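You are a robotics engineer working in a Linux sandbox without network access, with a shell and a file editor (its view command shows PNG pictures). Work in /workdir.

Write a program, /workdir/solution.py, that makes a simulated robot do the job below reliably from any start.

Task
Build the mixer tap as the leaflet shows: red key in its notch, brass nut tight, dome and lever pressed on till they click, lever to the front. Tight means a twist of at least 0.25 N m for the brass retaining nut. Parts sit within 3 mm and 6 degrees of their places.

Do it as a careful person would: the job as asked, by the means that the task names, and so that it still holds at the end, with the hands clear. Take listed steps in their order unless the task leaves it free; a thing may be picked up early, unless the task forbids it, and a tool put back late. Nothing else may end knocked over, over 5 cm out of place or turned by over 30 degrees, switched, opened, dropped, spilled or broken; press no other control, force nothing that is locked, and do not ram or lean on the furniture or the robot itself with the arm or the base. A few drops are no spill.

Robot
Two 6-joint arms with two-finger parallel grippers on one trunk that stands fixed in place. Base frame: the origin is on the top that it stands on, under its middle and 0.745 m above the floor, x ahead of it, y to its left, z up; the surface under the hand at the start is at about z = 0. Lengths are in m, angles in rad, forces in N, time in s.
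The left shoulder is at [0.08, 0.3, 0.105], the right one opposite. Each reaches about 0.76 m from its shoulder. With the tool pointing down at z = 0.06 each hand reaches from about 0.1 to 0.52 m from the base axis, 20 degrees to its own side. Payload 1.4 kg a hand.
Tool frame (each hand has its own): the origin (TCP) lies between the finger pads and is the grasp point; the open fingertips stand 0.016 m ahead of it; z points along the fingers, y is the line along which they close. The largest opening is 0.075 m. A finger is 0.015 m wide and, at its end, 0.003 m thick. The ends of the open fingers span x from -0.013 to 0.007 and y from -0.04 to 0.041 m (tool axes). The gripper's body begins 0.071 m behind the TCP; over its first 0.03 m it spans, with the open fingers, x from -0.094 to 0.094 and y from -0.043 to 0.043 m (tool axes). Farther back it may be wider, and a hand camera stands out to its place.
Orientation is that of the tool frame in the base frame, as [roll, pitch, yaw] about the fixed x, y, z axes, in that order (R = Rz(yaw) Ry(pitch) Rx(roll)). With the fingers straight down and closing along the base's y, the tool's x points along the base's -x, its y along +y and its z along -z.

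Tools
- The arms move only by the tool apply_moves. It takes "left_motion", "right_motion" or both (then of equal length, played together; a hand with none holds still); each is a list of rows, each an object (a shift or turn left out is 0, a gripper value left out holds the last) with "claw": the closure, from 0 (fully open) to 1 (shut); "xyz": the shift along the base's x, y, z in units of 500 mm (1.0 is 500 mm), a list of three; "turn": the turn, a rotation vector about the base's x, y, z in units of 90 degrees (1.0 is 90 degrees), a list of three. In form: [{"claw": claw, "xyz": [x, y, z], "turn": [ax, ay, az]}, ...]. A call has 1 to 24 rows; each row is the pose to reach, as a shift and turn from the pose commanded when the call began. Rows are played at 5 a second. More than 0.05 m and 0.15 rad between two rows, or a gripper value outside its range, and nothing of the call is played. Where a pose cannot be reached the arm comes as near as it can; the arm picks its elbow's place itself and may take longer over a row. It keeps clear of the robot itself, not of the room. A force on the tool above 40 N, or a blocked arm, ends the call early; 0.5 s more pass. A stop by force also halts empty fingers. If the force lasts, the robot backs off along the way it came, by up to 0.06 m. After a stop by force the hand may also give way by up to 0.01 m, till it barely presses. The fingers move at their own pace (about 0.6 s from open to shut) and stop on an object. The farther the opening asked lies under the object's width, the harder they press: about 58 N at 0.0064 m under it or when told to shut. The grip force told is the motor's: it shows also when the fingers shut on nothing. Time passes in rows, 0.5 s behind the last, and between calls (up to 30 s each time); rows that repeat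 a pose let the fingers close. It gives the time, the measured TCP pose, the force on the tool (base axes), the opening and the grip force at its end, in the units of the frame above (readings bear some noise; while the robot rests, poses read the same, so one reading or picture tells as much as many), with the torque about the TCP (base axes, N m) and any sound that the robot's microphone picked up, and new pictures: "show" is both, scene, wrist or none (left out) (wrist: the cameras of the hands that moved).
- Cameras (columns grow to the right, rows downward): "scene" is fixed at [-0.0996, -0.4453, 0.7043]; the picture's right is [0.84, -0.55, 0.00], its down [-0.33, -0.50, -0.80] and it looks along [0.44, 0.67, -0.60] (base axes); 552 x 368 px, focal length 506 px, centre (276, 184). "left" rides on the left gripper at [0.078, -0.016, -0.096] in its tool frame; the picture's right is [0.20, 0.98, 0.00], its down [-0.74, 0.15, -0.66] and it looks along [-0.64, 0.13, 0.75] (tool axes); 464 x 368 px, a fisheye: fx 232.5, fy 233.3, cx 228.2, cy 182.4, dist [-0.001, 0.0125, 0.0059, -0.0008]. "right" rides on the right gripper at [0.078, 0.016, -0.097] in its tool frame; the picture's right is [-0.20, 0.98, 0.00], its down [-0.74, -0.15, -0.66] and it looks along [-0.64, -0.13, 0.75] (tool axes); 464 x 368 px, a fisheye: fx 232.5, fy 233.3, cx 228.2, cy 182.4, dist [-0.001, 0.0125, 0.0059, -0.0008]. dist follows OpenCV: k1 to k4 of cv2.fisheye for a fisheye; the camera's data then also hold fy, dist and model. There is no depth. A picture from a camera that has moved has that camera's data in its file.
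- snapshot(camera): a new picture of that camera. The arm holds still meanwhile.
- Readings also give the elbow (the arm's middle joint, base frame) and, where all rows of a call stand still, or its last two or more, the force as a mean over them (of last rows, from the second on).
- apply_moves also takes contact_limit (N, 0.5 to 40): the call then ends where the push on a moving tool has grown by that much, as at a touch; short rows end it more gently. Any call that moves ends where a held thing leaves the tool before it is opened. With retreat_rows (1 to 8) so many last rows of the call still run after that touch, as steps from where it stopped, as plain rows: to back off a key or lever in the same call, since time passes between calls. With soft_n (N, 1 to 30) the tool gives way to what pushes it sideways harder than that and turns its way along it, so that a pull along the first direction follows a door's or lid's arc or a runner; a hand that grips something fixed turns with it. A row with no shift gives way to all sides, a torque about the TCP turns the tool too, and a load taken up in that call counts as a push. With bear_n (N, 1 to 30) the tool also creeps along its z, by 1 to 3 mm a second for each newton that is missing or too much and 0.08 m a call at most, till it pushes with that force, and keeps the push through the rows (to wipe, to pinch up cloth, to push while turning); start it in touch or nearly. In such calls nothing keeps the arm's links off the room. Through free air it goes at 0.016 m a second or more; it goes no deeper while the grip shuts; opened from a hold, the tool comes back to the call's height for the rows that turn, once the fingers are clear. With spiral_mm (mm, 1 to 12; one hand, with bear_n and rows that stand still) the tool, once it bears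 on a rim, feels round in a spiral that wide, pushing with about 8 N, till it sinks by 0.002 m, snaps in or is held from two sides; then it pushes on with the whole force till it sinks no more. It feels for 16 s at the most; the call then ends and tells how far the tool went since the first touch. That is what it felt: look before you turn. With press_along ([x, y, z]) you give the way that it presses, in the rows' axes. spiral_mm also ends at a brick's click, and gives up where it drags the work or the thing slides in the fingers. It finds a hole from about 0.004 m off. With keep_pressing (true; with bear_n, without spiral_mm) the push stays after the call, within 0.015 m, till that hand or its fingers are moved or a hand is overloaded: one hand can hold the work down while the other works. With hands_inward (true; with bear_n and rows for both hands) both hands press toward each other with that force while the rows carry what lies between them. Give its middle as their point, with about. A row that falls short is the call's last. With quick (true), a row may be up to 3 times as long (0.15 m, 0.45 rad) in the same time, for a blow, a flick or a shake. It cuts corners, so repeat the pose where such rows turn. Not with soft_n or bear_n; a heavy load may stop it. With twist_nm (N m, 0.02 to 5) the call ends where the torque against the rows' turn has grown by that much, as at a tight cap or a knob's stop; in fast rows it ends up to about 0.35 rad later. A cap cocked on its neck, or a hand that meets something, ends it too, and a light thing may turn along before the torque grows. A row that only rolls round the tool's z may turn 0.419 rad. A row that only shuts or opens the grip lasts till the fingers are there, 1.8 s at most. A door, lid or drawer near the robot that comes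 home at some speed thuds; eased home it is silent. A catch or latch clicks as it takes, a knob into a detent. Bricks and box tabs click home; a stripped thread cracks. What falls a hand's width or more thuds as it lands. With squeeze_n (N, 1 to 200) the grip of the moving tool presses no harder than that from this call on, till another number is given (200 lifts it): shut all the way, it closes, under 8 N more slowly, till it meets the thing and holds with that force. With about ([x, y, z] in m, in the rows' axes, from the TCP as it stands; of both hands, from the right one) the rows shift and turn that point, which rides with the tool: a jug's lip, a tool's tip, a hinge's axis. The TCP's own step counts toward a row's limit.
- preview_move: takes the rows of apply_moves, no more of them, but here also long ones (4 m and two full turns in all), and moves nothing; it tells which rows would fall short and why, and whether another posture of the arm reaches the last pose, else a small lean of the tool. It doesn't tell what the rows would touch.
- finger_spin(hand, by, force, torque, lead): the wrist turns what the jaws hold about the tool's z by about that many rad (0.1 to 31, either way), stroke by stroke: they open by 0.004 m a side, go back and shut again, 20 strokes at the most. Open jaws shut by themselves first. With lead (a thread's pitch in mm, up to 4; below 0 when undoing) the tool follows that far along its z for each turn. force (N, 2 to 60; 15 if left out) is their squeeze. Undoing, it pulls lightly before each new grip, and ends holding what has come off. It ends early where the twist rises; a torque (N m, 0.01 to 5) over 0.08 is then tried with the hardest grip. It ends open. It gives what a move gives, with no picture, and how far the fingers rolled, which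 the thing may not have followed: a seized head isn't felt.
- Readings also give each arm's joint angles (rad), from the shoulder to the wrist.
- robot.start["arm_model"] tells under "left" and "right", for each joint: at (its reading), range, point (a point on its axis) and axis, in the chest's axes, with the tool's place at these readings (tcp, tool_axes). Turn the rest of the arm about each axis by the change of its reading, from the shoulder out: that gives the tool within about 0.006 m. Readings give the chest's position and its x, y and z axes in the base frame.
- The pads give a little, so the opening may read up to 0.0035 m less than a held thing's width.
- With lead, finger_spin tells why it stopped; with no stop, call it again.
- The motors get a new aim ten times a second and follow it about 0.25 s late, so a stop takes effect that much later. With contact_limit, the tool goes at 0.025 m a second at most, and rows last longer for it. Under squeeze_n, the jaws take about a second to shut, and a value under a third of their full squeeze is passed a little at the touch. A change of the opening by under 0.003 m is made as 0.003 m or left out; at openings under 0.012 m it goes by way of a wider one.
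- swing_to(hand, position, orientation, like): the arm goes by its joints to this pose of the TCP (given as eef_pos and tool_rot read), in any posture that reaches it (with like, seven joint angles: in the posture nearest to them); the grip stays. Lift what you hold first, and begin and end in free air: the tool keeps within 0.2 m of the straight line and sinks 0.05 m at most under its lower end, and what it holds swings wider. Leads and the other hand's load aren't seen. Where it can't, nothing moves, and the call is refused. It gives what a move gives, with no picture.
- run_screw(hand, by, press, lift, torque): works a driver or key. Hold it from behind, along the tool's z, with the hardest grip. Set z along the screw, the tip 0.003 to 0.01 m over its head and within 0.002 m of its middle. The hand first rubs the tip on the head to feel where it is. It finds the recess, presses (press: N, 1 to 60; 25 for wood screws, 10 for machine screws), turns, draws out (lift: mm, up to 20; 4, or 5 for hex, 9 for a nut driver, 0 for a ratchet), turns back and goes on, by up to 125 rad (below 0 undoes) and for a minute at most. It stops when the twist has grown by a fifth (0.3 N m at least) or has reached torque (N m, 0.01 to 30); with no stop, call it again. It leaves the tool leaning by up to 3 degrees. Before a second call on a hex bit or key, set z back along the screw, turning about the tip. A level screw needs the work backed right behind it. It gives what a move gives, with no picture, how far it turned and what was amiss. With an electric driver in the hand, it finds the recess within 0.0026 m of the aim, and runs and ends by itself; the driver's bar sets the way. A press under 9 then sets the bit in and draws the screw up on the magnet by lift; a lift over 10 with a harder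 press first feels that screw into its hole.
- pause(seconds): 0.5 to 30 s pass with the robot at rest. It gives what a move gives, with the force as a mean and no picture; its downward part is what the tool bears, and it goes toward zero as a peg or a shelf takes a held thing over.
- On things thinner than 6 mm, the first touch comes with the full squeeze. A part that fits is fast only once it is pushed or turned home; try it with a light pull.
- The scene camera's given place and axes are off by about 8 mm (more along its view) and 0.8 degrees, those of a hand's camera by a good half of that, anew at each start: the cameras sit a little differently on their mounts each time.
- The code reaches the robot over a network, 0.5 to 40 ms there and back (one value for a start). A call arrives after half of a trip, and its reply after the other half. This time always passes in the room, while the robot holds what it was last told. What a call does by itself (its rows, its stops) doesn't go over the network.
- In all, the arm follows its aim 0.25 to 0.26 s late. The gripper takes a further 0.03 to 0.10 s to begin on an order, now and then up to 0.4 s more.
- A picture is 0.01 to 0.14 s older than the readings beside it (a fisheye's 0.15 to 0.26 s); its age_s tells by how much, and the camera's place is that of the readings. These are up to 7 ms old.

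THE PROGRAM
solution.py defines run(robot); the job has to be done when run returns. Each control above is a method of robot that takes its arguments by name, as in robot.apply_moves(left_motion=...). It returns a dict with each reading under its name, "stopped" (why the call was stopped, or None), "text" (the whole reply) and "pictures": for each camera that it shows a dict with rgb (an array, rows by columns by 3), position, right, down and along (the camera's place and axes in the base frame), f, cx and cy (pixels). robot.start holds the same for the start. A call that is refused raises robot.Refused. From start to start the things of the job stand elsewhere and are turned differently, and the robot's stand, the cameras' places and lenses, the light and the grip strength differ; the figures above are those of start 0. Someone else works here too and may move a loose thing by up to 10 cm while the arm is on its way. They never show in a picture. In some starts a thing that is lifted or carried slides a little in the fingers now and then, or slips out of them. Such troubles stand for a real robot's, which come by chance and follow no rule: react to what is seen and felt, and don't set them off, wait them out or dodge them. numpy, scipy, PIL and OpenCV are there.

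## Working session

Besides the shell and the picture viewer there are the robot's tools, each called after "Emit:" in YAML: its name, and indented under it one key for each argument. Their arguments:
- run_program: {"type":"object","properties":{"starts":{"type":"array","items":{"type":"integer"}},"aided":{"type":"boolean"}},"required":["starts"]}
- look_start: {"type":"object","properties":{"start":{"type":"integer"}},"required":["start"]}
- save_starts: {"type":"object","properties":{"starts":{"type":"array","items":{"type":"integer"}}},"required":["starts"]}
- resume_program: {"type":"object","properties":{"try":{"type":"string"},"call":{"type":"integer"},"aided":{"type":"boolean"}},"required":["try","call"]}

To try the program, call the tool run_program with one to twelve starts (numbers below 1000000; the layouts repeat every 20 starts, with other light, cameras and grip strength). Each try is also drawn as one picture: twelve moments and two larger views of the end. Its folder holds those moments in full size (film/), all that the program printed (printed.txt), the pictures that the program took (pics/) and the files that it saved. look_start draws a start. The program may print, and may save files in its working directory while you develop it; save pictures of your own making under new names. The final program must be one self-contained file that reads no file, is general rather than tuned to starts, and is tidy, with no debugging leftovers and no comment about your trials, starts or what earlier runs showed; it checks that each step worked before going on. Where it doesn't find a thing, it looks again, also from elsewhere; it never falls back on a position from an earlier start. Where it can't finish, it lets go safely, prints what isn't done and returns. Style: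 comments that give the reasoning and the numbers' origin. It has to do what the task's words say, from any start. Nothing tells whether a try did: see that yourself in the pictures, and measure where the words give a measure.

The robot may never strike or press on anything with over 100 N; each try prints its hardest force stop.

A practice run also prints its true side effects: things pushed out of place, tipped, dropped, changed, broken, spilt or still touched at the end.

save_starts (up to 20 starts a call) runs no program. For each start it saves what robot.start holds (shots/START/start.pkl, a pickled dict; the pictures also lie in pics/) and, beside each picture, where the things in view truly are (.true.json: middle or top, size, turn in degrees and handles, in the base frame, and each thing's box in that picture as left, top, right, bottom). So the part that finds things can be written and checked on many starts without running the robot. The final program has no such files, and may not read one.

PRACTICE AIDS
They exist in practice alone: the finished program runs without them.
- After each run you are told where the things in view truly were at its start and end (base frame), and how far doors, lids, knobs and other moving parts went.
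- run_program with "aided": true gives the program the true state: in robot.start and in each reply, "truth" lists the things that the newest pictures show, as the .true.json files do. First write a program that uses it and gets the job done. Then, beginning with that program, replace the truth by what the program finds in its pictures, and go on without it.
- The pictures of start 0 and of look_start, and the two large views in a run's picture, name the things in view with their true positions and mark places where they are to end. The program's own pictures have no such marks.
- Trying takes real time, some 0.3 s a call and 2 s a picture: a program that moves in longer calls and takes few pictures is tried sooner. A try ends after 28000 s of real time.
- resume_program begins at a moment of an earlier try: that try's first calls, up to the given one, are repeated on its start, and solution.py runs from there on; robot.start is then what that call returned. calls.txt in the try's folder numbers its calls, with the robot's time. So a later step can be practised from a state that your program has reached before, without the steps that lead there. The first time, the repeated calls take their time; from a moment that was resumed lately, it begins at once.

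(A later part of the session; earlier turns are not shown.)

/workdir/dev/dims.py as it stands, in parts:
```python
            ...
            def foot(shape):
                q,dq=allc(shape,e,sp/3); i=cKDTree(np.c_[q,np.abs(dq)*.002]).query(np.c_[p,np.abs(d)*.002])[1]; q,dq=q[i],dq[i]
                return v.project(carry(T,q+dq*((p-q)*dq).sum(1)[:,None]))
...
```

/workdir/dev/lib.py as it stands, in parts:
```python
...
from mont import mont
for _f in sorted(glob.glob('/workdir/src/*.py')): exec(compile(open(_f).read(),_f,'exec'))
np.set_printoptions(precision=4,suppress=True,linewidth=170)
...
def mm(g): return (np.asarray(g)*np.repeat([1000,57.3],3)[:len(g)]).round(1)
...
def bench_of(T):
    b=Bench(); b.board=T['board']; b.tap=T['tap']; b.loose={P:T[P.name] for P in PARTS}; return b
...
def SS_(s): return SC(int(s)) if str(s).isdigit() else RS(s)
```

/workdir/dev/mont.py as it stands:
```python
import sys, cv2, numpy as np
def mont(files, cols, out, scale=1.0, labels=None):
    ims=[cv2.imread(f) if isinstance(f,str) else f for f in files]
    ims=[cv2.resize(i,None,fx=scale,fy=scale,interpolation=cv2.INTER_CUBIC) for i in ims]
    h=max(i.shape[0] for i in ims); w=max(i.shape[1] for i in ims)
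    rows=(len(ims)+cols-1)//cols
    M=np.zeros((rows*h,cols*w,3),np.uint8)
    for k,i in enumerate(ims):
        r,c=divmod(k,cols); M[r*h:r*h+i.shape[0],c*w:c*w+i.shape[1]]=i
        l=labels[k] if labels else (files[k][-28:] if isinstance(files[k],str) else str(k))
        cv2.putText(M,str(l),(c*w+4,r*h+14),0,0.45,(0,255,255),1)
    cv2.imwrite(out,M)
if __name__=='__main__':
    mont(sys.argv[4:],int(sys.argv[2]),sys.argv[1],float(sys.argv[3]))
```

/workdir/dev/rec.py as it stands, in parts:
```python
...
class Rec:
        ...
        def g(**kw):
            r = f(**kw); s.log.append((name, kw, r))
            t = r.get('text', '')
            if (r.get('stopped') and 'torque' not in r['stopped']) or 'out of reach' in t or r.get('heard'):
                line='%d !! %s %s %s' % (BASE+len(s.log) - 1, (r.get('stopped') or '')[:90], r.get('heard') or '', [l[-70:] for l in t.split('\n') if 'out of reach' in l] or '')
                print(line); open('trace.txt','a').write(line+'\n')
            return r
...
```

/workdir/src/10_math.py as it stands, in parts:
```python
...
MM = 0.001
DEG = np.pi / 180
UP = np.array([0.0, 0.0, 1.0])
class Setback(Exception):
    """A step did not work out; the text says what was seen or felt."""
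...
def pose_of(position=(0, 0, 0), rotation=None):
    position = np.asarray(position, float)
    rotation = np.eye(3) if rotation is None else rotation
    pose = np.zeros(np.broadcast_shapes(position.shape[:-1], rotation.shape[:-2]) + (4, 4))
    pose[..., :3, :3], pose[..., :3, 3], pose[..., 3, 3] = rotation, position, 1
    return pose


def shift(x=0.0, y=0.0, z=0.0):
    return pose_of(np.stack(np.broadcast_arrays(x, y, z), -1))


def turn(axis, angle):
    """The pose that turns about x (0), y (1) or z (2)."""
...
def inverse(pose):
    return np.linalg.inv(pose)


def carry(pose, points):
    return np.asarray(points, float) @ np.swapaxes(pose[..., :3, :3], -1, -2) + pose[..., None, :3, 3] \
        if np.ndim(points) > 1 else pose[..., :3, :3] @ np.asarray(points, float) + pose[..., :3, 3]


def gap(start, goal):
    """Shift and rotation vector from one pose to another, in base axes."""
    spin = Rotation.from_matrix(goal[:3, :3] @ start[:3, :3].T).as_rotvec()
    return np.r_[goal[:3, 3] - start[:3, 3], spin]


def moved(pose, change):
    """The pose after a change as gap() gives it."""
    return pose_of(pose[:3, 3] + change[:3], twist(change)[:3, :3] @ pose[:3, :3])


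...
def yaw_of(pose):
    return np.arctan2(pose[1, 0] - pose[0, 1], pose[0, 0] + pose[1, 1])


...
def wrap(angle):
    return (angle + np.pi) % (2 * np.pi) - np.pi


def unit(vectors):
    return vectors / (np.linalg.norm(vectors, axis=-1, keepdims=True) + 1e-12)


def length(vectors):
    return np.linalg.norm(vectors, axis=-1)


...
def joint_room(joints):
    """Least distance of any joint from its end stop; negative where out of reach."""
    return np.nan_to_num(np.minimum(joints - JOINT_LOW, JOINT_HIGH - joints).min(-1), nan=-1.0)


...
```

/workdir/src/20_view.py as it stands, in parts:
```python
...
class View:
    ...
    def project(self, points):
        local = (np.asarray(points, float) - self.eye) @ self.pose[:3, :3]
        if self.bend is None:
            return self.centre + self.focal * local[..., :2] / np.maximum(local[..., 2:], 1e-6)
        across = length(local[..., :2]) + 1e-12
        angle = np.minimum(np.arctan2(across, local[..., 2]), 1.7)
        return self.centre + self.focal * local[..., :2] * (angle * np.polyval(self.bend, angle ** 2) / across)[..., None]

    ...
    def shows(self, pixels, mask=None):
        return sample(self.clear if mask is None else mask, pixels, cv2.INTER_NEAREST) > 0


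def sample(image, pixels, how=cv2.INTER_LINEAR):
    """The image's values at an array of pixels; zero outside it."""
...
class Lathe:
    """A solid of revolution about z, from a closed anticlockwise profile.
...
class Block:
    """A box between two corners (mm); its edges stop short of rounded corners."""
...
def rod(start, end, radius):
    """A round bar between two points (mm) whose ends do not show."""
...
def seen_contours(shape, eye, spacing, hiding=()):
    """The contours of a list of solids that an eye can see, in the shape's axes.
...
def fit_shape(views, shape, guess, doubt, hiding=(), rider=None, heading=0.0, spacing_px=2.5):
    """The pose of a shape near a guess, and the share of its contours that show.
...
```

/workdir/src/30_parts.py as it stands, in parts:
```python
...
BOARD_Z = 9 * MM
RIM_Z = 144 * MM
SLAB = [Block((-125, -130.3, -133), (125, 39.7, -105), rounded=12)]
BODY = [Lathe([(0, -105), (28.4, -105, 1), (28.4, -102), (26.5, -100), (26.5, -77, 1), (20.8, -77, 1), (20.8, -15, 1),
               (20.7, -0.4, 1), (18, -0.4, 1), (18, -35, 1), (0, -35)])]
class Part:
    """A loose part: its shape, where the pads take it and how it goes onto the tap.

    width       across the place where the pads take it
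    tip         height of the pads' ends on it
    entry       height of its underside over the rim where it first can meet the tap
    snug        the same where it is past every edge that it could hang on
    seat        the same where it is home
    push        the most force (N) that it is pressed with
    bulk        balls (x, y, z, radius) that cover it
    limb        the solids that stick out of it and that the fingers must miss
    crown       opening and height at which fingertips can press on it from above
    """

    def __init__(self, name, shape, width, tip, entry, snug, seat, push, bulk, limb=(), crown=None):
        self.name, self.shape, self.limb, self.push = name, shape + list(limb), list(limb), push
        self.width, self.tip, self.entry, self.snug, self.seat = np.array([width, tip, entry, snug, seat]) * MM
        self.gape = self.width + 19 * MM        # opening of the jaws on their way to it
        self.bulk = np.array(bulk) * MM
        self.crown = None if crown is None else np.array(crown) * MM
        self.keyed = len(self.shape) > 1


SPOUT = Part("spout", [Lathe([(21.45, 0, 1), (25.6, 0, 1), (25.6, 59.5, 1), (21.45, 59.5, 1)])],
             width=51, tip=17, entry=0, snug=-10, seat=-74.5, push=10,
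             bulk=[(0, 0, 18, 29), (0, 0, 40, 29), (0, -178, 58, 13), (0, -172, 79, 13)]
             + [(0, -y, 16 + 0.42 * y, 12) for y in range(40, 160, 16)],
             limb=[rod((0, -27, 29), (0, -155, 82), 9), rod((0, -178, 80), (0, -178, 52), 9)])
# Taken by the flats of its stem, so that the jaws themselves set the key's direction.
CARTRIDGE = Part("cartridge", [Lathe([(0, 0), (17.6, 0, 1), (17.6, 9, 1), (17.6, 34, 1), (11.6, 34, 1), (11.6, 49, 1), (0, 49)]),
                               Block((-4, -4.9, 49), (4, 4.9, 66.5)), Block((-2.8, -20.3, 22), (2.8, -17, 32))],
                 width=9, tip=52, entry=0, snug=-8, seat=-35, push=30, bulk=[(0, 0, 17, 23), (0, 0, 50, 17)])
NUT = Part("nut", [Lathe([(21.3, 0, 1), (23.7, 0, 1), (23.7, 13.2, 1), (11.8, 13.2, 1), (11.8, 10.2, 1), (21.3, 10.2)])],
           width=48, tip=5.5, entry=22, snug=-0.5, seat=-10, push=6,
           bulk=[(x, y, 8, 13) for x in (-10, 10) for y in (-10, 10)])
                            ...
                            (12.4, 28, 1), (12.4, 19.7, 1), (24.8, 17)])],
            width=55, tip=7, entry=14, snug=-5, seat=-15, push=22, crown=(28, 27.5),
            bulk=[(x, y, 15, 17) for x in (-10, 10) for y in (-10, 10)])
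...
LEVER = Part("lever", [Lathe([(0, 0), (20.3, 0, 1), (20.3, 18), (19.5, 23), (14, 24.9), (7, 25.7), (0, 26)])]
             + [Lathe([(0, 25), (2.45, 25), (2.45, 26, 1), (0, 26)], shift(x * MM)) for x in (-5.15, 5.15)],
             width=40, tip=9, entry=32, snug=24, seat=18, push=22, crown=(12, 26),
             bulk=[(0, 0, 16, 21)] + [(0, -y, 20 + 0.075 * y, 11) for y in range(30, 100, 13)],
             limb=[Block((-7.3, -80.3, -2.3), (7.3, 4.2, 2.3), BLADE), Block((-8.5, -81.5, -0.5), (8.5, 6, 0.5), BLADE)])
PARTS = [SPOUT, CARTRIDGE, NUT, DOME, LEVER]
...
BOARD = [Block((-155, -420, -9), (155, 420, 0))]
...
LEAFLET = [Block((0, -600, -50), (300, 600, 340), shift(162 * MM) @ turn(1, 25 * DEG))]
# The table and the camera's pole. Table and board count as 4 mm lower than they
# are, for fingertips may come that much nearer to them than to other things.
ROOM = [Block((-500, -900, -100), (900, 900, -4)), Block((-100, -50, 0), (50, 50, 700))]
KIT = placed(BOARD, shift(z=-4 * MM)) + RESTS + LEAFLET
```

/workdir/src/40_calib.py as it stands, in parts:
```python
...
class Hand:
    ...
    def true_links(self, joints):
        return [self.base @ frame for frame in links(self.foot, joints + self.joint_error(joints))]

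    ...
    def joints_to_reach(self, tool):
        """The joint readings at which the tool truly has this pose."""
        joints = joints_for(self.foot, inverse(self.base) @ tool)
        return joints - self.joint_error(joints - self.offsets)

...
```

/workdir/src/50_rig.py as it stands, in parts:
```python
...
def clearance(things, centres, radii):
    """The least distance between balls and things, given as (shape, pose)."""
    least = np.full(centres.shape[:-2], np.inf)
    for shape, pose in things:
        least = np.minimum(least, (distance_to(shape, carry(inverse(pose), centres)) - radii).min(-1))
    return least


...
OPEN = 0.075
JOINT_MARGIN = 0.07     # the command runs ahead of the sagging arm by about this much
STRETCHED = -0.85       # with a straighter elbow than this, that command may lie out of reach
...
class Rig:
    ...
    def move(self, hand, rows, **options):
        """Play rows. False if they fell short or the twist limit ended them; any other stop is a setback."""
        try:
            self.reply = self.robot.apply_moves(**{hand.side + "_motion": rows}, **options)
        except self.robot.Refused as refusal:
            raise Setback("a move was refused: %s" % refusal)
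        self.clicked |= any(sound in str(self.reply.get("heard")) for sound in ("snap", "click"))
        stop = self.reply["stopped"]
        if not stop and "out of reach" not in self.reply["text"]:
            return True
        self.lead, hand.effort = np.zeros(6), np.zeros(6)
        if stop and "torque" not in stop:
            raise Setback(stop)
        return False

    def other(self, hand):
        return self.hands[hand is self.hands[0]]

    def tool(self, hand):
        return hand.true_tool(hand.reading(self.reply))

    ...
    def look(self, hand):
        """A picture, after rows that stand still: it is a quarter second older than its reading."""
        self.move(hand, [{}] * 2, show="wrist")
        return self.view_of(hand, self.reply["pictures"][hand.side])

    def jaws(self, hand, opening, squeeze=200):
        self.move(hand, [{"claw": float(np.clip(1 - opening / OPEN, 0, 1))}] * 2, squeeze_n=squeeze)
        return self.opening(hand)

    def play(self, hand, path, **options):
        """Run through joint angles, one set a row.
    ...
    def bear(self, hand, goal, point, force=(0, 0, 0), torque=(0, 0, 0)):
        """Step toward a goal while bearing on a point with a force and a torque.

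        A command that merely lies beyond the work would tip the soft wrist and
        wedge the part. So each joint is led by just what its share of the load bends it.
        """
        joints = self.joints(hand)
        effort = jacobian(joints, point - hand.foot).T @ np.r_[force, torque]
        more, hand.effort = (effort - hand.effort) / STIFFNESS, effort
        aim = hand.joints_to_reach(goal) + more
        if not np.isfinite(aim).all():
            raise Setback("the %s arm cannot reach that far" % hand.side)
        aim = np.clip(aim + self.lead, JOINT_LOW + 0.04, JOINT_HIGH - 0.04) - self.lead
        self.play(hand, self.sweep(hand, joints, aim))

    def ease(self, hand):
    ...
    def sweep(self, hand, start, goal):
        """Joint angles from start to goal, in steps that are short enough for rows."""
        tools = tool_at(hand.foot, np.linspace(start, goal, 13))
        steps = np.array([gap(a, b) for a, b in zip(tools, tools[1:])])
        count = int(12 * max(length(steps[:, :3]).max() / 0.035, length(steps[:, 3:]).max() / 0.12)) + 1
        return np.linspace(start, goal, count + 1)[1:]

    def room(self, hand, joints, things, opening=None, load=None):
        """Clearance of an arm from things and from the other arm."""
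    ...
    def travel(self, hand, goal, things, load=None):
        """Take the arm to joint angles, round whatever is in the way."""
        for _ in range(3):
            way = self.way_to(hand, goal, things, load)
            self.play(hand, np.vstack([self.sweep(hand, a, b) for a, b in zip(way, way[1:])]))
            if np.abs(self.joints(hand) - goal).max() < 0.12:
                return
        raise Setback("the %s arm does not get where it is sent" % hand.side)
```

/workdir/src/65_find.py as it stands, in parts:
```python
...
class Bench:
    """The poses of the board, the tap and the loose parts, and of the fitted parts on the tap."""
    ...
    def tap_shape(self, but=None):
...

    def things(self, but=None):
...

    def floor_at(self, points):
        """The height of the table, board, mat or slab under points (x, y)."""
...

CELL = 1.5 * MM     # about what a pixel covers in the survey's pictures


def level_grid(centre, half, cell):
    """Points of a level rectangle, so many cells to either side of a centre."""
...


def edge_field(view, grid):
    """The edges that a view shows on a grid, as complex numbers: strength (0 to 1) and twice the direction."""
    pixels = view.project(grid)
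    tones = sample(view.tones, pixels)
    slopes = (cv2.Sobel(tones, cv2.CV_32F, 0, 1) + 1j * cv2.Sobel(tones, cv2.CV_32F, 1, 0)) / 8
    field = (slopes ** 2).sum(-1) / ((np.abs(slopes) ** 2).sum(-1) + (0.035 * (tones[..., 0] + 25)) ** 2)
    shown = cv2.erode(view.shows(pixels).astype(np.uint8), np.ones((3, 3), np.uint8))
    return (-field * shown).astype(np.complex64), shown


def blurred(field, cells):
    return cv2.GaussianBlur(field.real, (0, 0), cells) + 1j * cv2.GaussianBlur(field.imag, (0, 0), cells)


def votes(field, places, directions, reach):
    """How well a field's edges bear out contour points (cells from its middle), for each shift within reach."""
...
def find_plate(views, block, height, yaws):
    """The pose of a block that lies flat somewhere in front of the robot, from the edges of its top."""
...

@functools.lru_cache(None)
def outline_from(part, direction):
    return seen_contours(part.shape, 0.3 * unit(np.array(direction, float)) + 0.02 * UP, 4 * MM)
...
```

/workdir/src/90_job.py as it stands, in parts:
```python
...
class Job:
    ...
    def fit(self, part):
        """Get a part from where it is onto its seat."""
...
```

```bash
cd /workdir && cp -r src /tmp/src_026 && python3 - <<'E'
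import re
def sub(f,a,b,n=1):
    s=open('/workdir/src/'+f).read(); assert s.count(a)>=1,(f,a); open('/workdir/src/'+f,'w').write(s.replace(a,b) if n==0 else s.replace(a,b,n))
# ---- parts
sub('30_parts.py','''    tip         height of the pads' ends on it
''','''    tip         height of the fingertips on it
''')
sub('30_parts.py','''    crown       opening and height at which fingertips can press on it from above
''','''    crown       opening and height at which fingertips can press on it from above
    stances     its poses on level ground, the usual one first
''')
sub('30_parts.py','''    def __init__(self, name, shape, width, tip, entry, snug, seat, push, bulk, limb=(), crown=None):
        self.name, self.shape, self.limb, self.push = name, shape + list(limb), list(limb), push
''','''    def __init__(self, name, core, width, tip, entry, snug, seat, push, bulk, limb=(), crown=None, stances=(shift(),)):
        self.name, self.core, self.limb, self.shape = name, core, list(limb), core + list(limb)
        self.push, self.stances = push, np.array(stances)
''')
sub('30_parts.py','tip=17,','tip=14,')
sub('30_parts.py','''rod((0, -178, 80), (0, -178, 52), 9)])''','''rod((0, -178, 80), (0, -178, 52), 9)],
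             # Its tube tips it over onto the outlet, unless it stands on its rests.
             stances=[shift(0, 16 * MM, 7 * MM) @ turn(0, 16 * DEG), shift()])''')
sub('30_parts.py','push=30','push=26')
sub('30_parts.py','tip=5.5,','tip=2.5,')
sub('30_parts.py','tip=7, entry=14, snug=-5, seat=-15, push=22, crown=(28, 27.5)','tip=3, entry=14, snug=-5, seat=-15, push=25, crown=(32, 26.5)')
sub('30_parts.py','tip=9, entry=32, snug=24, seat=18, push=22','tip=4, entry=32, snug=24, seat=18, push=25')
sub('30_parts.py','''# The table and the camera's pole. Table and board count as 4 mm lower than they
# are, for fingertips may come that much nearer to them than to other things.
ROOM = [Block((-500, -900, -100), (900, 900, -4)), Block((-100, -50, 0), (50, 50, 700))]''',
'''# The table, the camera's pole and the arms' own feet. Table and board count as 4 mm
# lower than they are, for fingertips may come that much nearer to them than to other things.
ROOM = [Block((-500, -900, -100), (900, 900, -4)), Block((-100, -50, 0), (50, 50, 700))] \\
    + [Lathe([(0, 0), (70, 0), (70, 150), (0, 150)], shift(0.06, y)) for y in (-0.3, 0.3)]''')
# ---- rig
sub('50_rig.py','''        """Play rows. False if they fell short or the twist limit ended them; any other stop is a setback."""''',
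'''        """Play rows. False if they fell short or met the resistance that was sought; any other stop is a setback."""''')
sub('50_rig.py','''        self.lead, hand.effort = np.zeros(6), np.zeros(6)
        if stop and "torque" not in stop:
            raise Setback(stop)''','''        sought = stop and ("torque" in stop or "blocked" in stop and hand.effort.any())
        self.lead, hand.effort = np.zeros(6), np.zeros(6)
        if stop and not sought:
            raise Setback(stop.split(";")[0])''')
sub('50_rig.py','''        self.play(hand, self.sweep(hand, joints, aim))
''','''        return self.play(hand, self.sweep(hand, joints, aim))
''')
sub('50_rig.py','''        """Take the arm to joint angles, round whatever is in the way."""
''','''        """Take the arm to joint angles, round whatever is in the way."""
        if joint_room(goal) < 0:
            raise Setback("the %s arm cannot reach that pose" % hand.side)
''')
E
cat > src/60_survey.py <<'E'


# ---------------------------------------------------------------- looking round

# Postures of the left arm that keep the hand above 0.19 m, over the tallest
# part, and together show the whole board from several sides. The first is also
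# where an idle arm waits, well off to its own side.
SURVEY = np.array([[0.69, -0.04, -0.13, -0.14, -0.28, -1.7], [-0.87, 0.08, -0.21, -0.18, 0.29, 0.61],
                   [-0.32, 0.21, -0.18, -0.6, -1.19, 1.28], [-0.11, 0.56, -0.73, -0.3, -0.95, 1.67],
                   [0.0, -0.1, -0.95, -0.13, -1.08, 1.29], [0.34, -0.16, -0.23, -0.22, 0.26, 1.66]])
MIRROR = np.array([-1, 1, 1, 1, -1, -1])
# While it is not known what stands where, the hands keep out of this layer.
UNKNOWN = [([Block((-500, -900, -100), (900, 900, 150))], np.eye(4))]
CLEAR_SIGHT = unit(np.array([-0.3, 0, 0.95]))       # tool axes; from the camera past the fingertips


def postures(hand):
    return SURVEY * (MIRROR if hand.side == "right" else 1)


def rise(rig, hand, lift):
    """Take the TCP straight up, tipping the fingers outward as far as the arm needs."""
    start = rig.tool(hand)
    out = np.arctan2(*(start[:2, 3] - hand.foot[:2])[::-1])
    axis = np.array([np.sin(out), -np.cos(out), 0])
    path, tip = [], 0.0
    for height in np.linspace(0, lift, int(lift / 0.015) + 2)[1:]:
        tips = tip + np.arange(0, 0.13, 0.01)
        joints = hand.joints_to_reach(np.array([moved(start, np.r_[0, 0, height, axis * t]) for t in tips]))
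        best = np.argmax(np.minimum(joint_room(joints), JOINT_MARGIN))
        if joint_room(joints[best]) > -0.05:
            tip = tips[best]
            path.append(joints[best])
    if path:
        rig.play(hand, path)


def retire(rig, hand, things):
    """Take an empty hand up and out of the way."""
    if np.abs(rig.joints(hand) - postures(hand)[0]).max() > 0.15:
        if rig.tool(hand)[2, 3] < 0.2:
            rise(rig, hand, 0.2 - rig.tool(hand)[2, 3])
        rig.travel(hand, postures(hand)[0], things)


def survey(rig, hands, things):
    """Pictures of the whole board from the cameras of these empty hands."""
    views = []
    for hand in hands:
        retire(rig, hand, things)
    for hand in hands:
        rig.jaws(hand, OPEN)
        for joints in np.roll(postures(hand), -1, 0):
            if rig.room(hand, joints, things) > 0.01:
                rig.travel(hand, joints, things)
                views.append(rig.look(hand))
    return views


def look_from_elsewhere(rig, hands, point, views, things):
    """A near picture of a point, from a side from which these views do not show it; None if no hand can take one."""
    known = np.array([unit(view.eye - point) for view in views
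                      if view.shows(view.project(point)) and length(view.eye - point) < 0.4] + [-UP])
    best = (-np.inf, None, None)
    for hand in hands:
        joints = rig.rng.uniform((-1.5, -0.4, STRETCHED, -1.4, -1.2, -1.8), (1.5, 1.1, 0.5, -0.13, 1.2, 1.8), (30000, 6))
        tools = hand.true_links(joints)[-1]
        away = (tools @ hand.mount)[:, :3, 3] - point
        aimed = np.flatnonzero(((tools[:, :3, :3] @ CLEAR_SIGHT * unit(away)).sum(1) < -0.95) & (length(away) < 0.4))
        # A turn of 30 degrees from every known side is worth going 0.1 m farther off.
        worth = np.arccos((unit(away[aimed]) @ known.T).max(1)) - 5 * length(away[aimed])
        if len(aimed):
            worth[rig.room(hand, joints[aimed], things) < 0.02] = -np.inf
            if worth.max() > best[0]:
                best = (worth.max(), hand, joints[aimed[worth.argmax()]])
    _, hand, joints = best
    if hand is not None:
        rig.travel(hand, joints, things)
        view = rig.look(hand)
        retire(rig, hand, things)
        return view
E
python3 - <<'E'
s=open('/workdir/src/65_find.py').read()
i=s.index('@functools.lru_cache(None)\ndef outline_from')
s=s[:i]+'''def find_tap(bench, views):
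    """The tap's pose, and how much of it shows. Of the slab's two long sides, the body stands at the back."""
    slab = SLAB[0]
    plate = find_plate(views, slab, RIM_Z + slab.high[2], np.arange(0, 180, 1.5) * DEG)
    guesses = [plate, plate @ shift(y=slab.low[1] + slab.high[1]) @ turn(2, np.pi)]
    return max((fit_shape(best_views(views, guess[:3, 3])[:4], bench.tap_shape(), guess, [3 * MM, 3 * MM, MM, 0, 0, DEG])
                for guess in guesses), key=lambda fit: fit[1])


def best_views(views, point, things=()):
    """The views in the order of how well they show a point: near, steep and unhidden ones first."""
    def rank(view):
        away = view.eye - point
        sight = point + np.linspace(0.03, 0.25, 23)[:, None] * unit(away)
        return length(away) ** 2 / max(away[2], MM) + 2 * (not view.shows(view.project(point))) + 2 * (clearance(things, sight, 0.01) < 0)

    return sorted(views, key=rank)


@functools.lru_cache(None)
def outline_from(part, direction):
    return seen_contours(part.shape, 0.3 * unit(np.array(direction, float)) + 0.02 * UP, 4 * MM)


class Search:
    """Looks for a part in a set of views, by the edges that these show on the level of its middle."""

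    CENTRE, HALF = np.array([0.36, 0, 0]), (320, 560)

    def __init__(self, bench, views, part):
        self.bench, self.views, self.part = bench, views, part
        self.tap = [(bench.tap_shape(part), bench.tap)]
        self.level = BOARD_Z + part.bulk[:, 2].mean()
        self.grid = level_grid(self.CENTRE + self.level * UP, self.HALF, CELL)

    @functools.cached_property
    def fields(self):
        return {view: edge_field(view, self.grid) for view in self.views}

    def spots(self, count):
        """The places on the floor, not yet accounted for, over which most views show edges; the busiest first."""
        bench, grid = self.bench, self.grid[::3, ::3]
        busy = np.ma.median(np.ma.array([cv2.GaussianBlur(np.abs(field) ** 2, (0, 0), 6)[::3, ::3] for field, _ in self.fields.values()],
                                        mask=[shown[::3, ::3] == 0 for _, shown in self.fields.values()]), 0).filled(0)
        busy[clearance([(ROOM[1:], shift()), (LEAFLET, bench.board), (BODY, bench.tap)], grid[..., None, :], 0.01) < 0] = 0
        for _ in range(count):
            spot = grid[np.unravel_index(busy.argmax(), busy.shape)][:2]
            busy[np.abs(grid[..., :2] - spot).max(-1) < 0.02] = 0
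            yield np.r_[spot, bench.floor_at(spot[None])]

    def best_near(self, poses, reach):
        """Of these poses, each shifted on the level within reach, the one that the edges bear out best."""
        scores = np.zeros((len(poses), 2 * reach + 1, 2 * reach + 1))
        # The three best views decide; the next two settle ties.
        for weight, view in zip((1, 1, 1, 0.5, 0.5), best_views(self.views, poses[0, :3, 3] + 0.02 * UP, self.tap)):
            for score, pose, eye in zip(scores, poses, carry(inverse(poses), view.eye)):
                points, directions = outline_from(self.part, tuple(np.rint(4 * unit(eye - 0.02 * UP)).astype(int)))
                rays = carry(pose, np.array([points, points + MM * directions])) - view.eye
                ends = (view.eye + rays * (self.level - view.eye[2]) / rays[..., 2:] - self.CENTRE)[..., :2] / CELL
                score += weight * votes(self.fields[view][0], ends[0], ends[1] - ends[0], (reach, reach))
        k, i, j = np.unravel_index(scores.argmax(), scores.shape)
        return scores.max(), shift((i - reach) * CELL, (j - reach) * CELL) @ poses[k]

    def guesses(self, stances):
        """The likeliest poses of the part on the floor, where no other part is."""
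        part, found = self.part, []
        # Yaws so close together that the part's far end moves by under 12 mm.
        yaws = np.linspace(0, 2 * np.pi, int(length(part.bulk[:, :2]).max() / (2 * MM)) + 1, endpoint=False)
        others = [(other.shape, pose) for other, pose in self.bench.loose.items() if other is not part]
        for spot in self.spots(40):
            if clearance(others, spot[None] + 0.02 * UP, 0.008) > 0:
                found += [self.best_near(pose_of(spot) @ turn(2, yaws) @ stance, 14) for stance in stances]
        poses = []
        for _, pose in sorted(found, key=lambda entry: -entry[0]):
            if len(poses) < 5 and not any(length(gap(pose, other) * [1, 1, 1, 0.02, 0.02, 0.02 * part.keyed]) < 0.008 for other in poses):
                poses.append(pose)
        return poses

    def verify(self, guess, doubt):
        """The part's pose near a guess, and how much of it then shows."""
        part = self.part
        views = best_views(self.views, guess[:3, 3] + 0.02 * UP, self.tap)[:3]
        pose, _ = fit_shape(views, part.shape, guess, doubt, self.tap)
        # Each view may be off by itself. A lone limb is no proof: one bar looks like another.
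        shown = [np.mean([fit_shape([view], shape, pose, [1.5 * MM] * 3 + [0] * 3, self.tap)[1] for view in views])
                 for shape in [part.shape] + [part.core] * bool(part.limb)]
        return np.prod(shown) ** (1 / len(shown)), pose


def key_direction(views, pose):
    """The cartridge's pose, turned till its key lies where the views show red; and how red that is (0 to 1)."""
    poses = pose @ turn(2, np.arange(0, 360, 5) * DEG)
    places = np.array([(0, -20.5, 27), (0, -19.5, 32)]) * MM
    redness = []
    for view in best_views(views, carry(pose, places[0]))[:6]:
        grey, red, yellow = np.moveaxis(view.tones, -1, 0)
        # More red than green, and no more green than blue: brass and the board are out.
        tint = cv2.GaussianBlur(np.clip(np.minimum(red, 1.5 * red - yellow) / (grey + 25) - 0.1, 0, 1), (0, 0), 1)
        fitted = fit_shape([view], CARTRIDGE.shape[:1], pose, [1.5 * MM] * 3 + [0] * 3)[0] @ inverse(pose) @ poses
        eyes = unit(carry(inverse(poses), view.eye) - places[0])
        facing = np.column_stack([eyes[:, 1] < 0.1, (eyes[:, 1] < 0.35) & (eyes[:, 2] > 0)])
        pixels = view.project(carry(fitted, places))
        redness.append((sample(tint, pixels) * view.shows(pixels) * facing).max(1))
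    redness = np.sum(redness, 0)
    return redness.max(), poses[redness.argmax()]
'''
s=s.replace('''def blurred(field, cells):
    return cv2.GaussianBlur(field.real, (0, 0), cells) + 1j * cv2.GaussianBlur(field.imag, (0, 0), cells)


''','')
s=s.replace('''    return (-field * shown).astype(np.complex64), shown
''','''    real, imaginary = (cv2.GaussianBlur(-part * shown, (0, 0), 1) for part in (field.real, field.imag))
    return real + 1j * imaginary, shown
''')
open('/workdir/src/65_find.py','w').write(s)
E
cat > /tmp/a.py <<'E'
exec(open('/workdir/dev/lib.py').read())
for s in sys.argv[1:]:
    hands,views,T,_=SS_(s); b=Bench(); t=time.time()
    b.board=find_plate(views,BOARD[0],BOARD_Z,np.arange(-10,10.1,0.5)*DEG); b.tap,q=find_tap(b,views)
    o=['%s tap %s %.2f'%(s,mm(gap(T['tap'],b.tap))[[0,1,2,5]],q)]
    for P in PARTS:
        se=Search(b,views,P); tilt=3*DEG*(P is SPOUT)
        res=sorted([se.verify(g,[3*MM,3*MM,1.5*MM,tilt,tilt/2,2*DEG*bool(P.limb)]) for g in se.guesses(P.stances)],key=lambda r:-r[0])
        q,p=res[0]; extra=''
        if P is CARTRIDGE: r,p=key_direction(views,p); extra=' red %.2f'%r
        b.loose[P]=p; g=mm(gap(T[P.name],p))
        nxt=[r[0] for r in res if length(r[1][:3,3]-p[:3,3])>.012]+[0]
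        o.append('%s %.2f/%.2f d%d%s'%(P.name[:3],q,nxt[0],length(g[:3]),' y%d'%(wrap(yaw_of(p)-yaw_of(T[P.name]))/DEG) if P.keyed else '')+extra)
    print(' | '.join(o),'%.0fs'%(time.time()-t),flush=True)
E
export OMP_NUM_THREADS=1; timeout 560 python3 /tmp/a.py 0 1 2 3 5 6 7 8 9 026_start4 > /tmp/o1 2>&1 & timeout 560 python3 /tmp/a.py 10 11 12 13 14 15 16 17 18 19 > /tmp/o2 2>&1; wait; cat /tmp/o1 /tmp/o2
```

```text
0 tap [ 1.9  0.4 -1.2 -0.2] 0.50 | spo 0.39/0.18 d3 y0 | car 0.40/0.30 d0 y0 red 1.14 | nut 0.71/0.46 d2 | dom 0.49/0.25 d2 | lev 0.35/0.19 d1 y0 25s
1 tap [-1.1  1.3 -0.1  0.4] 0.53 | spo 0.47/0.35 d4 y-2 | car 0.55/0.28 d1 y0 red 1.53 | nut 0.73/0.43 d0 | dom 0.47/0.25 d2 | lev 0.28/0.26 d460 y-34 23s
2 tap [0.  0.3 0.2 0. ] 0.47 | spo 0.61/0.29 d3 y0 | car 0.59/0.29 d2 y0 red 2.08 | nut 0.75/0.44 d1 | dom 0.48/0.33 d0 | lev 0.35/0.24 d548 y4 24s
3 tap [-2.2 -1.4 -0.8 -0.9] 0.56 | spo 0.45/0.27 d2 y-1 | car 0.50/0.20 d1 y2 red 1.61 | nut 0.75/0.37 d1 | dom 0.47/0.21 d0 | lev 0.28/0.26 d501 y-54 24s
5 tap [ 2.4 -0.8 -0.8 -0.2] 0.48 | spo 0.44/0.27 d4 y0 | car 0.52/0.27 d1 y-1 red 1.70 | nut 0.72/0.39 d3 | dom 0.44/0.27 d1 | lev 0.24/0.23 d487 y178 25s
6 tap [-0.2 -0.7 -1.  -0.6] 0.47 | spo 0.48/0.32 d1 y0 | car 0.57/0.25 d3 y-2 red 0.22 | nut 0.76/0.35 d3 | dom 0.47/0.26 d3 | lev 0.35/0.31 d470 y-80 24s
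7 tap [-3.7  0.5  0.4  0.1] 0.50 | spo 0.45/0.29 d1 y0 | car 0.51/0.27 d1 y-2 red 2.00 | nut 0.78/0.35 d1 | dom 0.59/0.29 d2 | lev 0.49/0.23 d2 y0 22s
8 tap [ 1.3 -0.4 -1.4 -0.8] 0.39 | spo 0.36/0.23 d2 y-1 | car 0.31/0.19 d138 y90 red 0.00 | nut 0.71/0.20 d0 | dom 0.31/0.26 d97 | lev 0.37/0.22 d3 y0 22s
9 tap [-2.  -0.6 -0.4  0.7] 0.45 | spo 0.42/0.29 d2 y0 | car 0.58/0.32 d0 y9 red 0.04 | nut 0.74/0.38 d0 | dom 0.50/0.28 d2 | lev 0.29/0.27 d466 y-92 22s
026_start4 tap [ 0.2 -1.   0.9  0.2] 0.59 | spo 0.46/0.28 d2 y0 | car 0.57/0.33 d2 y0 red 1.27 | nut 0.75/0.42 d2 | dom 0.57/0.34 d2 | lev 0.37/0.29 d485 y-85 22s
10 tap [ 0.2 -0.1 -0.7  0.3] 0.56 | spo 0.39/0.36 d7 y3 | car 0.57/0.32 d1 y0 red 0.98 | nut 0.72/0.42 d2 | dom 0.54/0.29 d3 | lev 0.29/0.25 d458 y165 26s
11 tap [-1.7 -2.3  0.6 -0.2] 0.46 | spo 0.50/0.32 d3 y0 | car 0.23/0.21 d236 y-54 red 0.00 | nut 0.76/0.36 d3 | dom 0.27/0.24 d201 | lev 0.27/0.22 d402 y-56 25s
12 tap [ 1.  -1.  -1.5  0.7] 0.48 | spo 0.43/0.26 d2 y0 | car 0.26/0.21 d210 y-170 red 0.00 | nut 0.76/0.30 d1 | dom 0.29/0.26 d142 | lev 0.28/0.27 d614 y111 24s
13 tap [ 0.8 -0.8  1.2 -0.2] 0.56 | spo 0.57/0.31 d2 y0 | car 0.28/0.21 d179 y71 red 0.00 | nut 0.74/0.24 d1 | dom 0.26/0.20 d72 | lev 0.27/0.23 d517 y-171 24s
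14 tap [-0.5 -1.7 -1.4  0.2] 0.50 | spo 0.46/0.33 d1 y0 | car 0.53/0.28 d0 y0 red 0.43 | nut 0.73/0.37 d0 | dom 0.52/0.22 d0 | lev 0.30/0.29 d480 y-127 25s
15 tap [-1.2 -0.3  0.8  0.3] 0.51 | spo 0.49/0.39 d4 y0 | car 0.54/0.31 d1 y0 red 1.20 | nut 0.64/0.39 d1 | dom 0.55/0.22 d1 | lev 0.52/0.28 d1 y0 23s
16 tap [ 0.1  0.3  0.1 -1.2] 0.46 | spo 0.38/0.28 d4 y0 | car 0.29/0.21 d240 y-178 red 0.00 | nut 0.75/0.38 d1 | dom 0.48/0.24 d1 | lev 0.49/0.27 d1 y0 21s
17 tap [ 2.1  0.5 -0.4 -0.2] 0.50 | spo 0.43/0.33 d2 y0 | car 0.46/0.27 d2 y-4 red 1.73 | nut 0.77/0.40 d2 | dom 0.50/0.39 d3 | lev 0.32/0.24 d95 y179 22s
18 tap [-1.4 -0.8  0.2 -0.7] 0.52 | spo 0.51/0.31 d3 y-1 | car 0.27/0.21 d138 y175 red 0.00 | nut 0.80/0.24 d2 | dom 0.25/0.25 d585 | lev 0.26/0.25 d501 y-153 21s
19 tap [-3.3 -1.7  1.7  0.6] 0.45 | spo 0.42/0.22 d5 y0 | car 0.40/0.29 d6 y10 red 1.52 | nut 0.77/0.41 d3 | dom 0.62/0.21 d3 | lev 0.22/0.20 d509 y-25 22s
```

```bash
cd /workdir && cat > /tmp/a.py <<'E'
exec(open('/workdir/dev/lib.py').read())
for s,P in (('8',CARTRIDGE),('12',CARTRIDGE),('18',CARTRIDGE),('1',LEVER),('3',LEVER),('19',LEVER)):
    hands,views,T,_=SS_(s); b=bench_of(T); p=T[P.name]
    se=Search(b,views,P); sp=np.array(list(se.spots(120))); d=np.abs(sp[:,:2]-p[:2,3]).max(1)
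    print(s,P.name,[(int(k),int(d[k]/MM)) for k in np.flatnonzero(d<.021)],'true score',se.best_near(p[None],3)[0].round(2),
       [(se.best_near(g[None],1)[0].round(2),mm(g[:3,3])) for g in se.guesses(P.stances)[:3]])
E
OMP_NUM_THREADS=1 python3 /tmp/a.py
```

```text
8 cartridge [(48, 12), (50, 14), (81, 12), (105, 16)] true score 1.6 [(np.float64(0.2), array([462. ,  67.5,   9. ])), (np.float64(0.35), array([760.5, 840. ,   0. ])), (np.float64(0.28), array([477. , 358.5,   9. ]))]
12 cartridge [(52, 12), (63, 14), (75, 12), (110, 17)] true score 1.38 [(np.float64(0.79), array([421.5, 339. ,   9. ])), (np.float64(0.44), array([ 588. , -787.5,    0. ])), (np.float64(0.45), array([448.5, 408. ,   9. ]))]
18 cartridge [(50, 14), (53, 12)] true score 1.62 [(np.float64(0.71), array([319.5, 408. ,   9. ])), (np.float64(0.4), array([ 450. , -127.5,    9. ])), (np.float64(0.29), array([820.5, 850.5,   0. ]))]
1 lever [(47, 12)] true score 1.94 [(np.float64(1.3), array([364.5, 430.5,   9. ])), (np.float64(1.33), array([456., 360.,   9.])), (np.float64(1.0), array([183.,  99.,   9.]))]
3 lever [(77, 4)] true score 1.49 [(np.float64(1.41), array([453. , 427.5,   9. ])), (np.float64(1.46), array([462., 417.,   9.])), (np.float64(1.26), array([466.5, 409.5,   9. ]))]
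19 lever [(43, 7), (116, 15)] true score 1.77 [(np.float64(1.42), array([360., 516.,   9.])), (np.float64(1.42), array([364.5, 504. ,   9. ])), (np.float64(1.3), array([337.5, 520.5,   9. ]))]
```

```bash
cd /workdir && python3 - <<'E'
s=open('/workdir/src/65_find.py').read()
i=s.index('    @functools.cached_property'); j=s.index('    def best_near')
s=s[:i]+'''    def cells(self, view, points):
        """Where the view's rays through points meet the level, in cells from the grid's middle."""
        rays = points - view.eye
        return (view.eye + rays * (self.level - view.eye[2]) / rays[..., 2:] - self.CENTRE)[..., :2] / CELL

    @functools.cached_property
    def fields(self):
        """Each view's edges and where it shows the level, without those of the other loose parts."""
        fields = {}
        for view in self.views:
            field, shown = edge_field(view, self.grid)
            for other, pose in self.bench.loose.items():
                for centre, radius in zip(carry(pose, other.bulk[:, :3]), other.bulk[:, 3]) if other is not self.part else ():
                    rim = self.cells(view, centre + radius * BALL) + self.HALF
                    cv2.fillConvexPoly(shown, cv2.convexHull(np.clip(rim[:, ::-1], -1e4, 1e4).astype(np.int32)), 0)
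            fields[view] = field * shown, shown
        return fields

    def spots(self, count):
        """The places on the floor within reach where most views show more edges than round about; the busiest first."""
        bench, grid = self.bench, self.grid[::3, ::3]
        maps = [np.ma.array(cv2.GaussianBlur(np.abs(field) ** 2, (0, 0), 6)[::3, ::3],
                            mask=(shown[::3, ::3] == 0) | (length(grid - view.eye) > 0.6)) for view, (field, shown) in self.fields.items()]
        busy = np.ma.median(np.ma.array(maps), 0).filled(0).astype(np.float32)
        busy -= 0.7 * cv2.GaussianBlur(busy, (0, 0), 10)
        busy[(length(np.abs(grid[..., :2]) - (0.06, 0.3)) > 0.55) | (grid[..., 0] < 0.1)] = -1
        busy[clearance([(ROOM, shift()), (LEAFLET, bench.board), (BODY, bench.tap)], grid[..., None, :], 0.01) < 0] = -1
        for _ in range(count):
            spot = grid[np.unravel_index(busy.argmax(), busy.shape)][:2]
            busy[np.abs(grid[..., :2] - spot).max(-1) < 0.02] = -1
            yield np.r_[spot, bench.floor_at(spot[None])]

'''+s[j:]
s=s.replace('''                rays = carry(pose, np.array([points, points + MM * directions])) - view.eye
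                ends = (view.eye + rays * (self.level - view.eye[2]) / rays[..., 2:] - self.CENTRE)[..., :2] / CELL
''','''                ends = self.cells(view, carry(pose, np.array([points, points + MM * directions])))
''')
s=s.replace('''        part, found = self.part, []
''','''        part = self.part
''')
s=s.replace('''        others = [(other.shape, pose) for other, pose in self.bench.loose.items() if other is not part]
        for spot in self.spots(40):
            if clearance(others, spot[None] + 0.02 * UP, 0.008) > 0:
                found += [self.best_near(pose_of(spot) @ turn(2, yaws) @ stance, 14) for stance in stances]
''','''        found = [self.best_near(pose_of(spot) @ turn(2, yaws) @ stance, 14) for spot in self.spots(60) for stance in stances]
''')
s=s.replace('''CELL = 1.5 * MM     # about what a pixel covers in the survey's pictures
''','''CELL = 1.5 * MM     # about what a pixel covers in the survey's pictures
BALL = unit(np.array([corner for corner in itertools.product((-1.0, 0, 1), repeat=3) if any(corner)]))
''')
s=s.replace('CENTRE, HALF = np.array([0.36, 0, 0]), (320, 560)','CENTRE, HALF = np.array([0.35, 0, 0]), (300, 560)')
open('/workdir/src/65_find.py','w').write(s)
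E
cat > dev/tloc.py <<'E'
exec(open('/workdir/dev/lib.py').read())
for s in sys.argv[1:]:
    hands,views,T,_=SS_(s); b=Bench(); t=time.time()
    b.board=find_plate(views,BOARD[0],BOARD_Z,np.arange(-10,10.1,0.5)*DEG); b.tap,q=find_tap(b,views)
    o=['%s tap %.2f'%(s,q)]
    for P in PARTS:
        se=Search(b,views,P); tilt=3*DEG*(P is SPOUT); sp=np.array(list(se.spots(60)))
        rank=(list(np.flatnonzero(np.abs(sp[:,:2]-carry(T[P.name],(0,0,.06*(P is SPOUT)))[:2]).max(1)<.021))+[-1])[0]
        res=sorted([se.verify(g,[3*MM,3*MM,1.5*MM,tilt,tilt/2,2*DEG*bool(P.limb)]) for g in se.guesses(P.stances)],key=lambda r:-r[0])
        q,p=res[0]; extra=''
        if P is CARTRIDGE: r,p=key_direction(views,p); extra=' red %.2f'%r
        b.loose[P]=p; g=mm(gap(T[P.name],p))
        nxt=[r[0] for r in res if length(r[1][:3,3]-p[:3,3])>.012]+[0]
        o.append('%s #%d %.2f/%.2f d%d%s'%(P.name[:3],rank,q,nxt[0],length(g[:3]),' y%d'%(wrap(yaw_of(p)-yaw_of(T[P.name]))/DEG) if P.keyed else '')+extra)
    print(' | '.join(o),'%.0fs'%(time.time()-t),flush=True)
E
export OMP_NUM_THREADS=1; timeout 560 python3 dev/tloc.py 0 1 2 3 5 6 7 8 9 026_start4 > /tmp/o1 2>&1 & timeout 560 python3 dev/tloc.py 10 11 12 13 14 15 16 17 18 19 > /tmp/o2 2>&1; wait; cat /tmp/o1 /tmp/o2
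```

```text
0 tap 0.50 | spo #13 0.38/0.18 d2 y0 | car #19 0.40/0.30 d0 y0 red 1.15 | nut #1 0.71/0.46 d2 | dom #4 0.48/0.25 d2 | lev #20 0.35/0.19 d1 y0 36s
1 tap 0.53 | spo #13 0.47/0.35 d3 y-2 | car #36 0.55/0.28 d1 y0 red 1.53 | nut #0 0.73/0.43 d0 | dom #0 0.46/0.23 d2 | lev #24 0.52/0.29 d2 y0 31s
2 tap 0.47 | spo #1 0.56/0.31 d3 y-2 | car #32 0.59/0.30 d2 y0 red 2.08 | nut #1 0.75/0.44 d1 | dom #1 0.49/0.27 d0 | lev #25 0.50/0.31 d1 y0 30s
3 tap 0.56 | spo #21 0.45/0.28 d2 y-1 | car #12 0.51/0.24 d1 y2 red 1.61 | nut #0 0.75/0.37 d1 | dom #0 0.48/0.25 d0 | lev #37 0.46/0.27 d1 y0 29s
5 tap 0.48 | spo #14 0.44/0.30 d4 y0 | car #27 0.52/0.27 d1 y-1 red 1.70 | nut #0 0.72/0.37 d4 | dom #0 0.44/0.21 d1 | lev #-1 0.21/0.20 d131 y-178 29s
6 tap 0.47 | spo #12 0.47/0.32 d1 y0 | car #19 0.57/0.25 d3 y-2 red 0.22 | nut #0 0.75/0.35 d3 | dom #0 0.47/0.36 d3 | lev #20 0.46/0.27 d2 y0 29s
7 tap 0.50 | spo #14 0.45/0.29 d1 y0 | car #34 0.51/0.26 d1 y-2 red 2.00 | nut #4 0.77/0.36 d1 | dom #7 0.58/0.33 d2 | lev #13 0.48/0.17 d2 y0 29s
8 tap 0.39 | spo #11 0.36/0.00 d2 y-1 | car #40 0.53/0.31 d1 y0 red 0.84 | nut #0 0.70/0.44 d0 | dom #1 0.44/0.44 d300 | lev #19 0.36/0.21 d0 y0 30s
9 tap 0.45 | spo #15 0.42/0.29 d2 y0 | car #52 0.58/0.32 d0 y15 red 0.04 | nut #0 0.74/0.38 d0 | dom #2 0.50/0.26 d2 | lev #21 0.50/0.21 d3 y1 29s
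026_start4 tap 0.59 | spo #25 0.46/0.28 d2 y0 | car #34 0.57/0.33 d2 y0 red 1.27 | nut #0 0.76/0.47 d2 | dom #0 0.57/0.22 d2 | lev #11 0.50/0.26 d3 y0 28s
10 tap 0.56 | spo #3 0.41/0.23 d5 y0 | car #29 0.57/0.32 d1 y0 red 0.98 | nut #0 0.72/0.44 d2 | dom #1 0.53/0.20 d3 | lev #-1 0.16/0.12 d853 y68 36s
11 tap 0.46 | spo #26 0.48/0.32 d2 y0 | car #44 0.39/0.23 d2 y0 red 0.09 | nut #0 0.70/0.30 d2 | dom #1 0.40/0.32 d4 | lev #45 0.48/0.21 d1 y0 31s
12 tap 0.48 | spo #37 0.43/0.26 d2 y0 | car #50 0.53/0.26 d1 y0 red 0.40 | nut #0 0.75/0.46 d1 | dom #0 0.47/0.25 d1 | lev #33 0.44/0.24 d1 y0 30s
13 tap 0.56 | spo #2 0.57/0.31 d2 y0 | car #59 0.56/0.28 d2 y0 red 0.53 | nut #7 0.73/0.42 d1 | dom #9 0.55/0.42 d0 | lev #14 0.49/0.30 d1 y0 30s
14 tap 0.50 | spo #4 0.45/0.33 d2 y0 | car #27 0.52/0.28 d0 y0 red 0.44 | nut #0 0.74/0.37 d0 | dom #1 0.52/0.18 d0 | lev #39 0.46/0.15 d1 y0 29s
15 tap 0.51 | spo #11 0.49/0.39 d4 y0 | car #-1 0.54/0.31 d1 y0 red 1.21 | nut #2 0.65/0.39 d1 | dom #5 0.55/0.33 d1 | lev #9 0.52/0.29 d1 y0 28s
16 tap 0.46 | spo #22 0.38/0.27 d4 y0 | car #51 0.52/0.29 d1 y2 red 0.81 | nut #0 0.75/0.43 d1 | dom #3 0.48/0.37 d1 | lev #12 0.49/0.24 d1 y0 29s
17 tap 0.50 | spo #7 0.43/0.31 d3 y0 | car #58 0.46/0.37 d2 y-4 red 1.72 | nut #0 0.76/0.41 d2 | dom #0 0.50/0.22 d3 | lev #33 0.46/0.14 d3 y0 29s
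18 tap 0.52 | spo #3 0.51/0.29 d3 y-1 | car #33 0.55/0.26 d2 y0 red 1.75 | nut #4 0.80/0.46 d2 | dom #4 0.46/0.16 d2 | lev #24 0.51/0.33 d2 y0 31s
19 tap 0.45 | spo #18 0.43/0.22 d6 y-1 | car #29 0.40/0.29 d6 y10 red 1.52 | nut #4 0.78/0.37 d3 | dom #8 0.62/0.28 d3 | lev #15 0.50/0.30 d4 y0 30s
```

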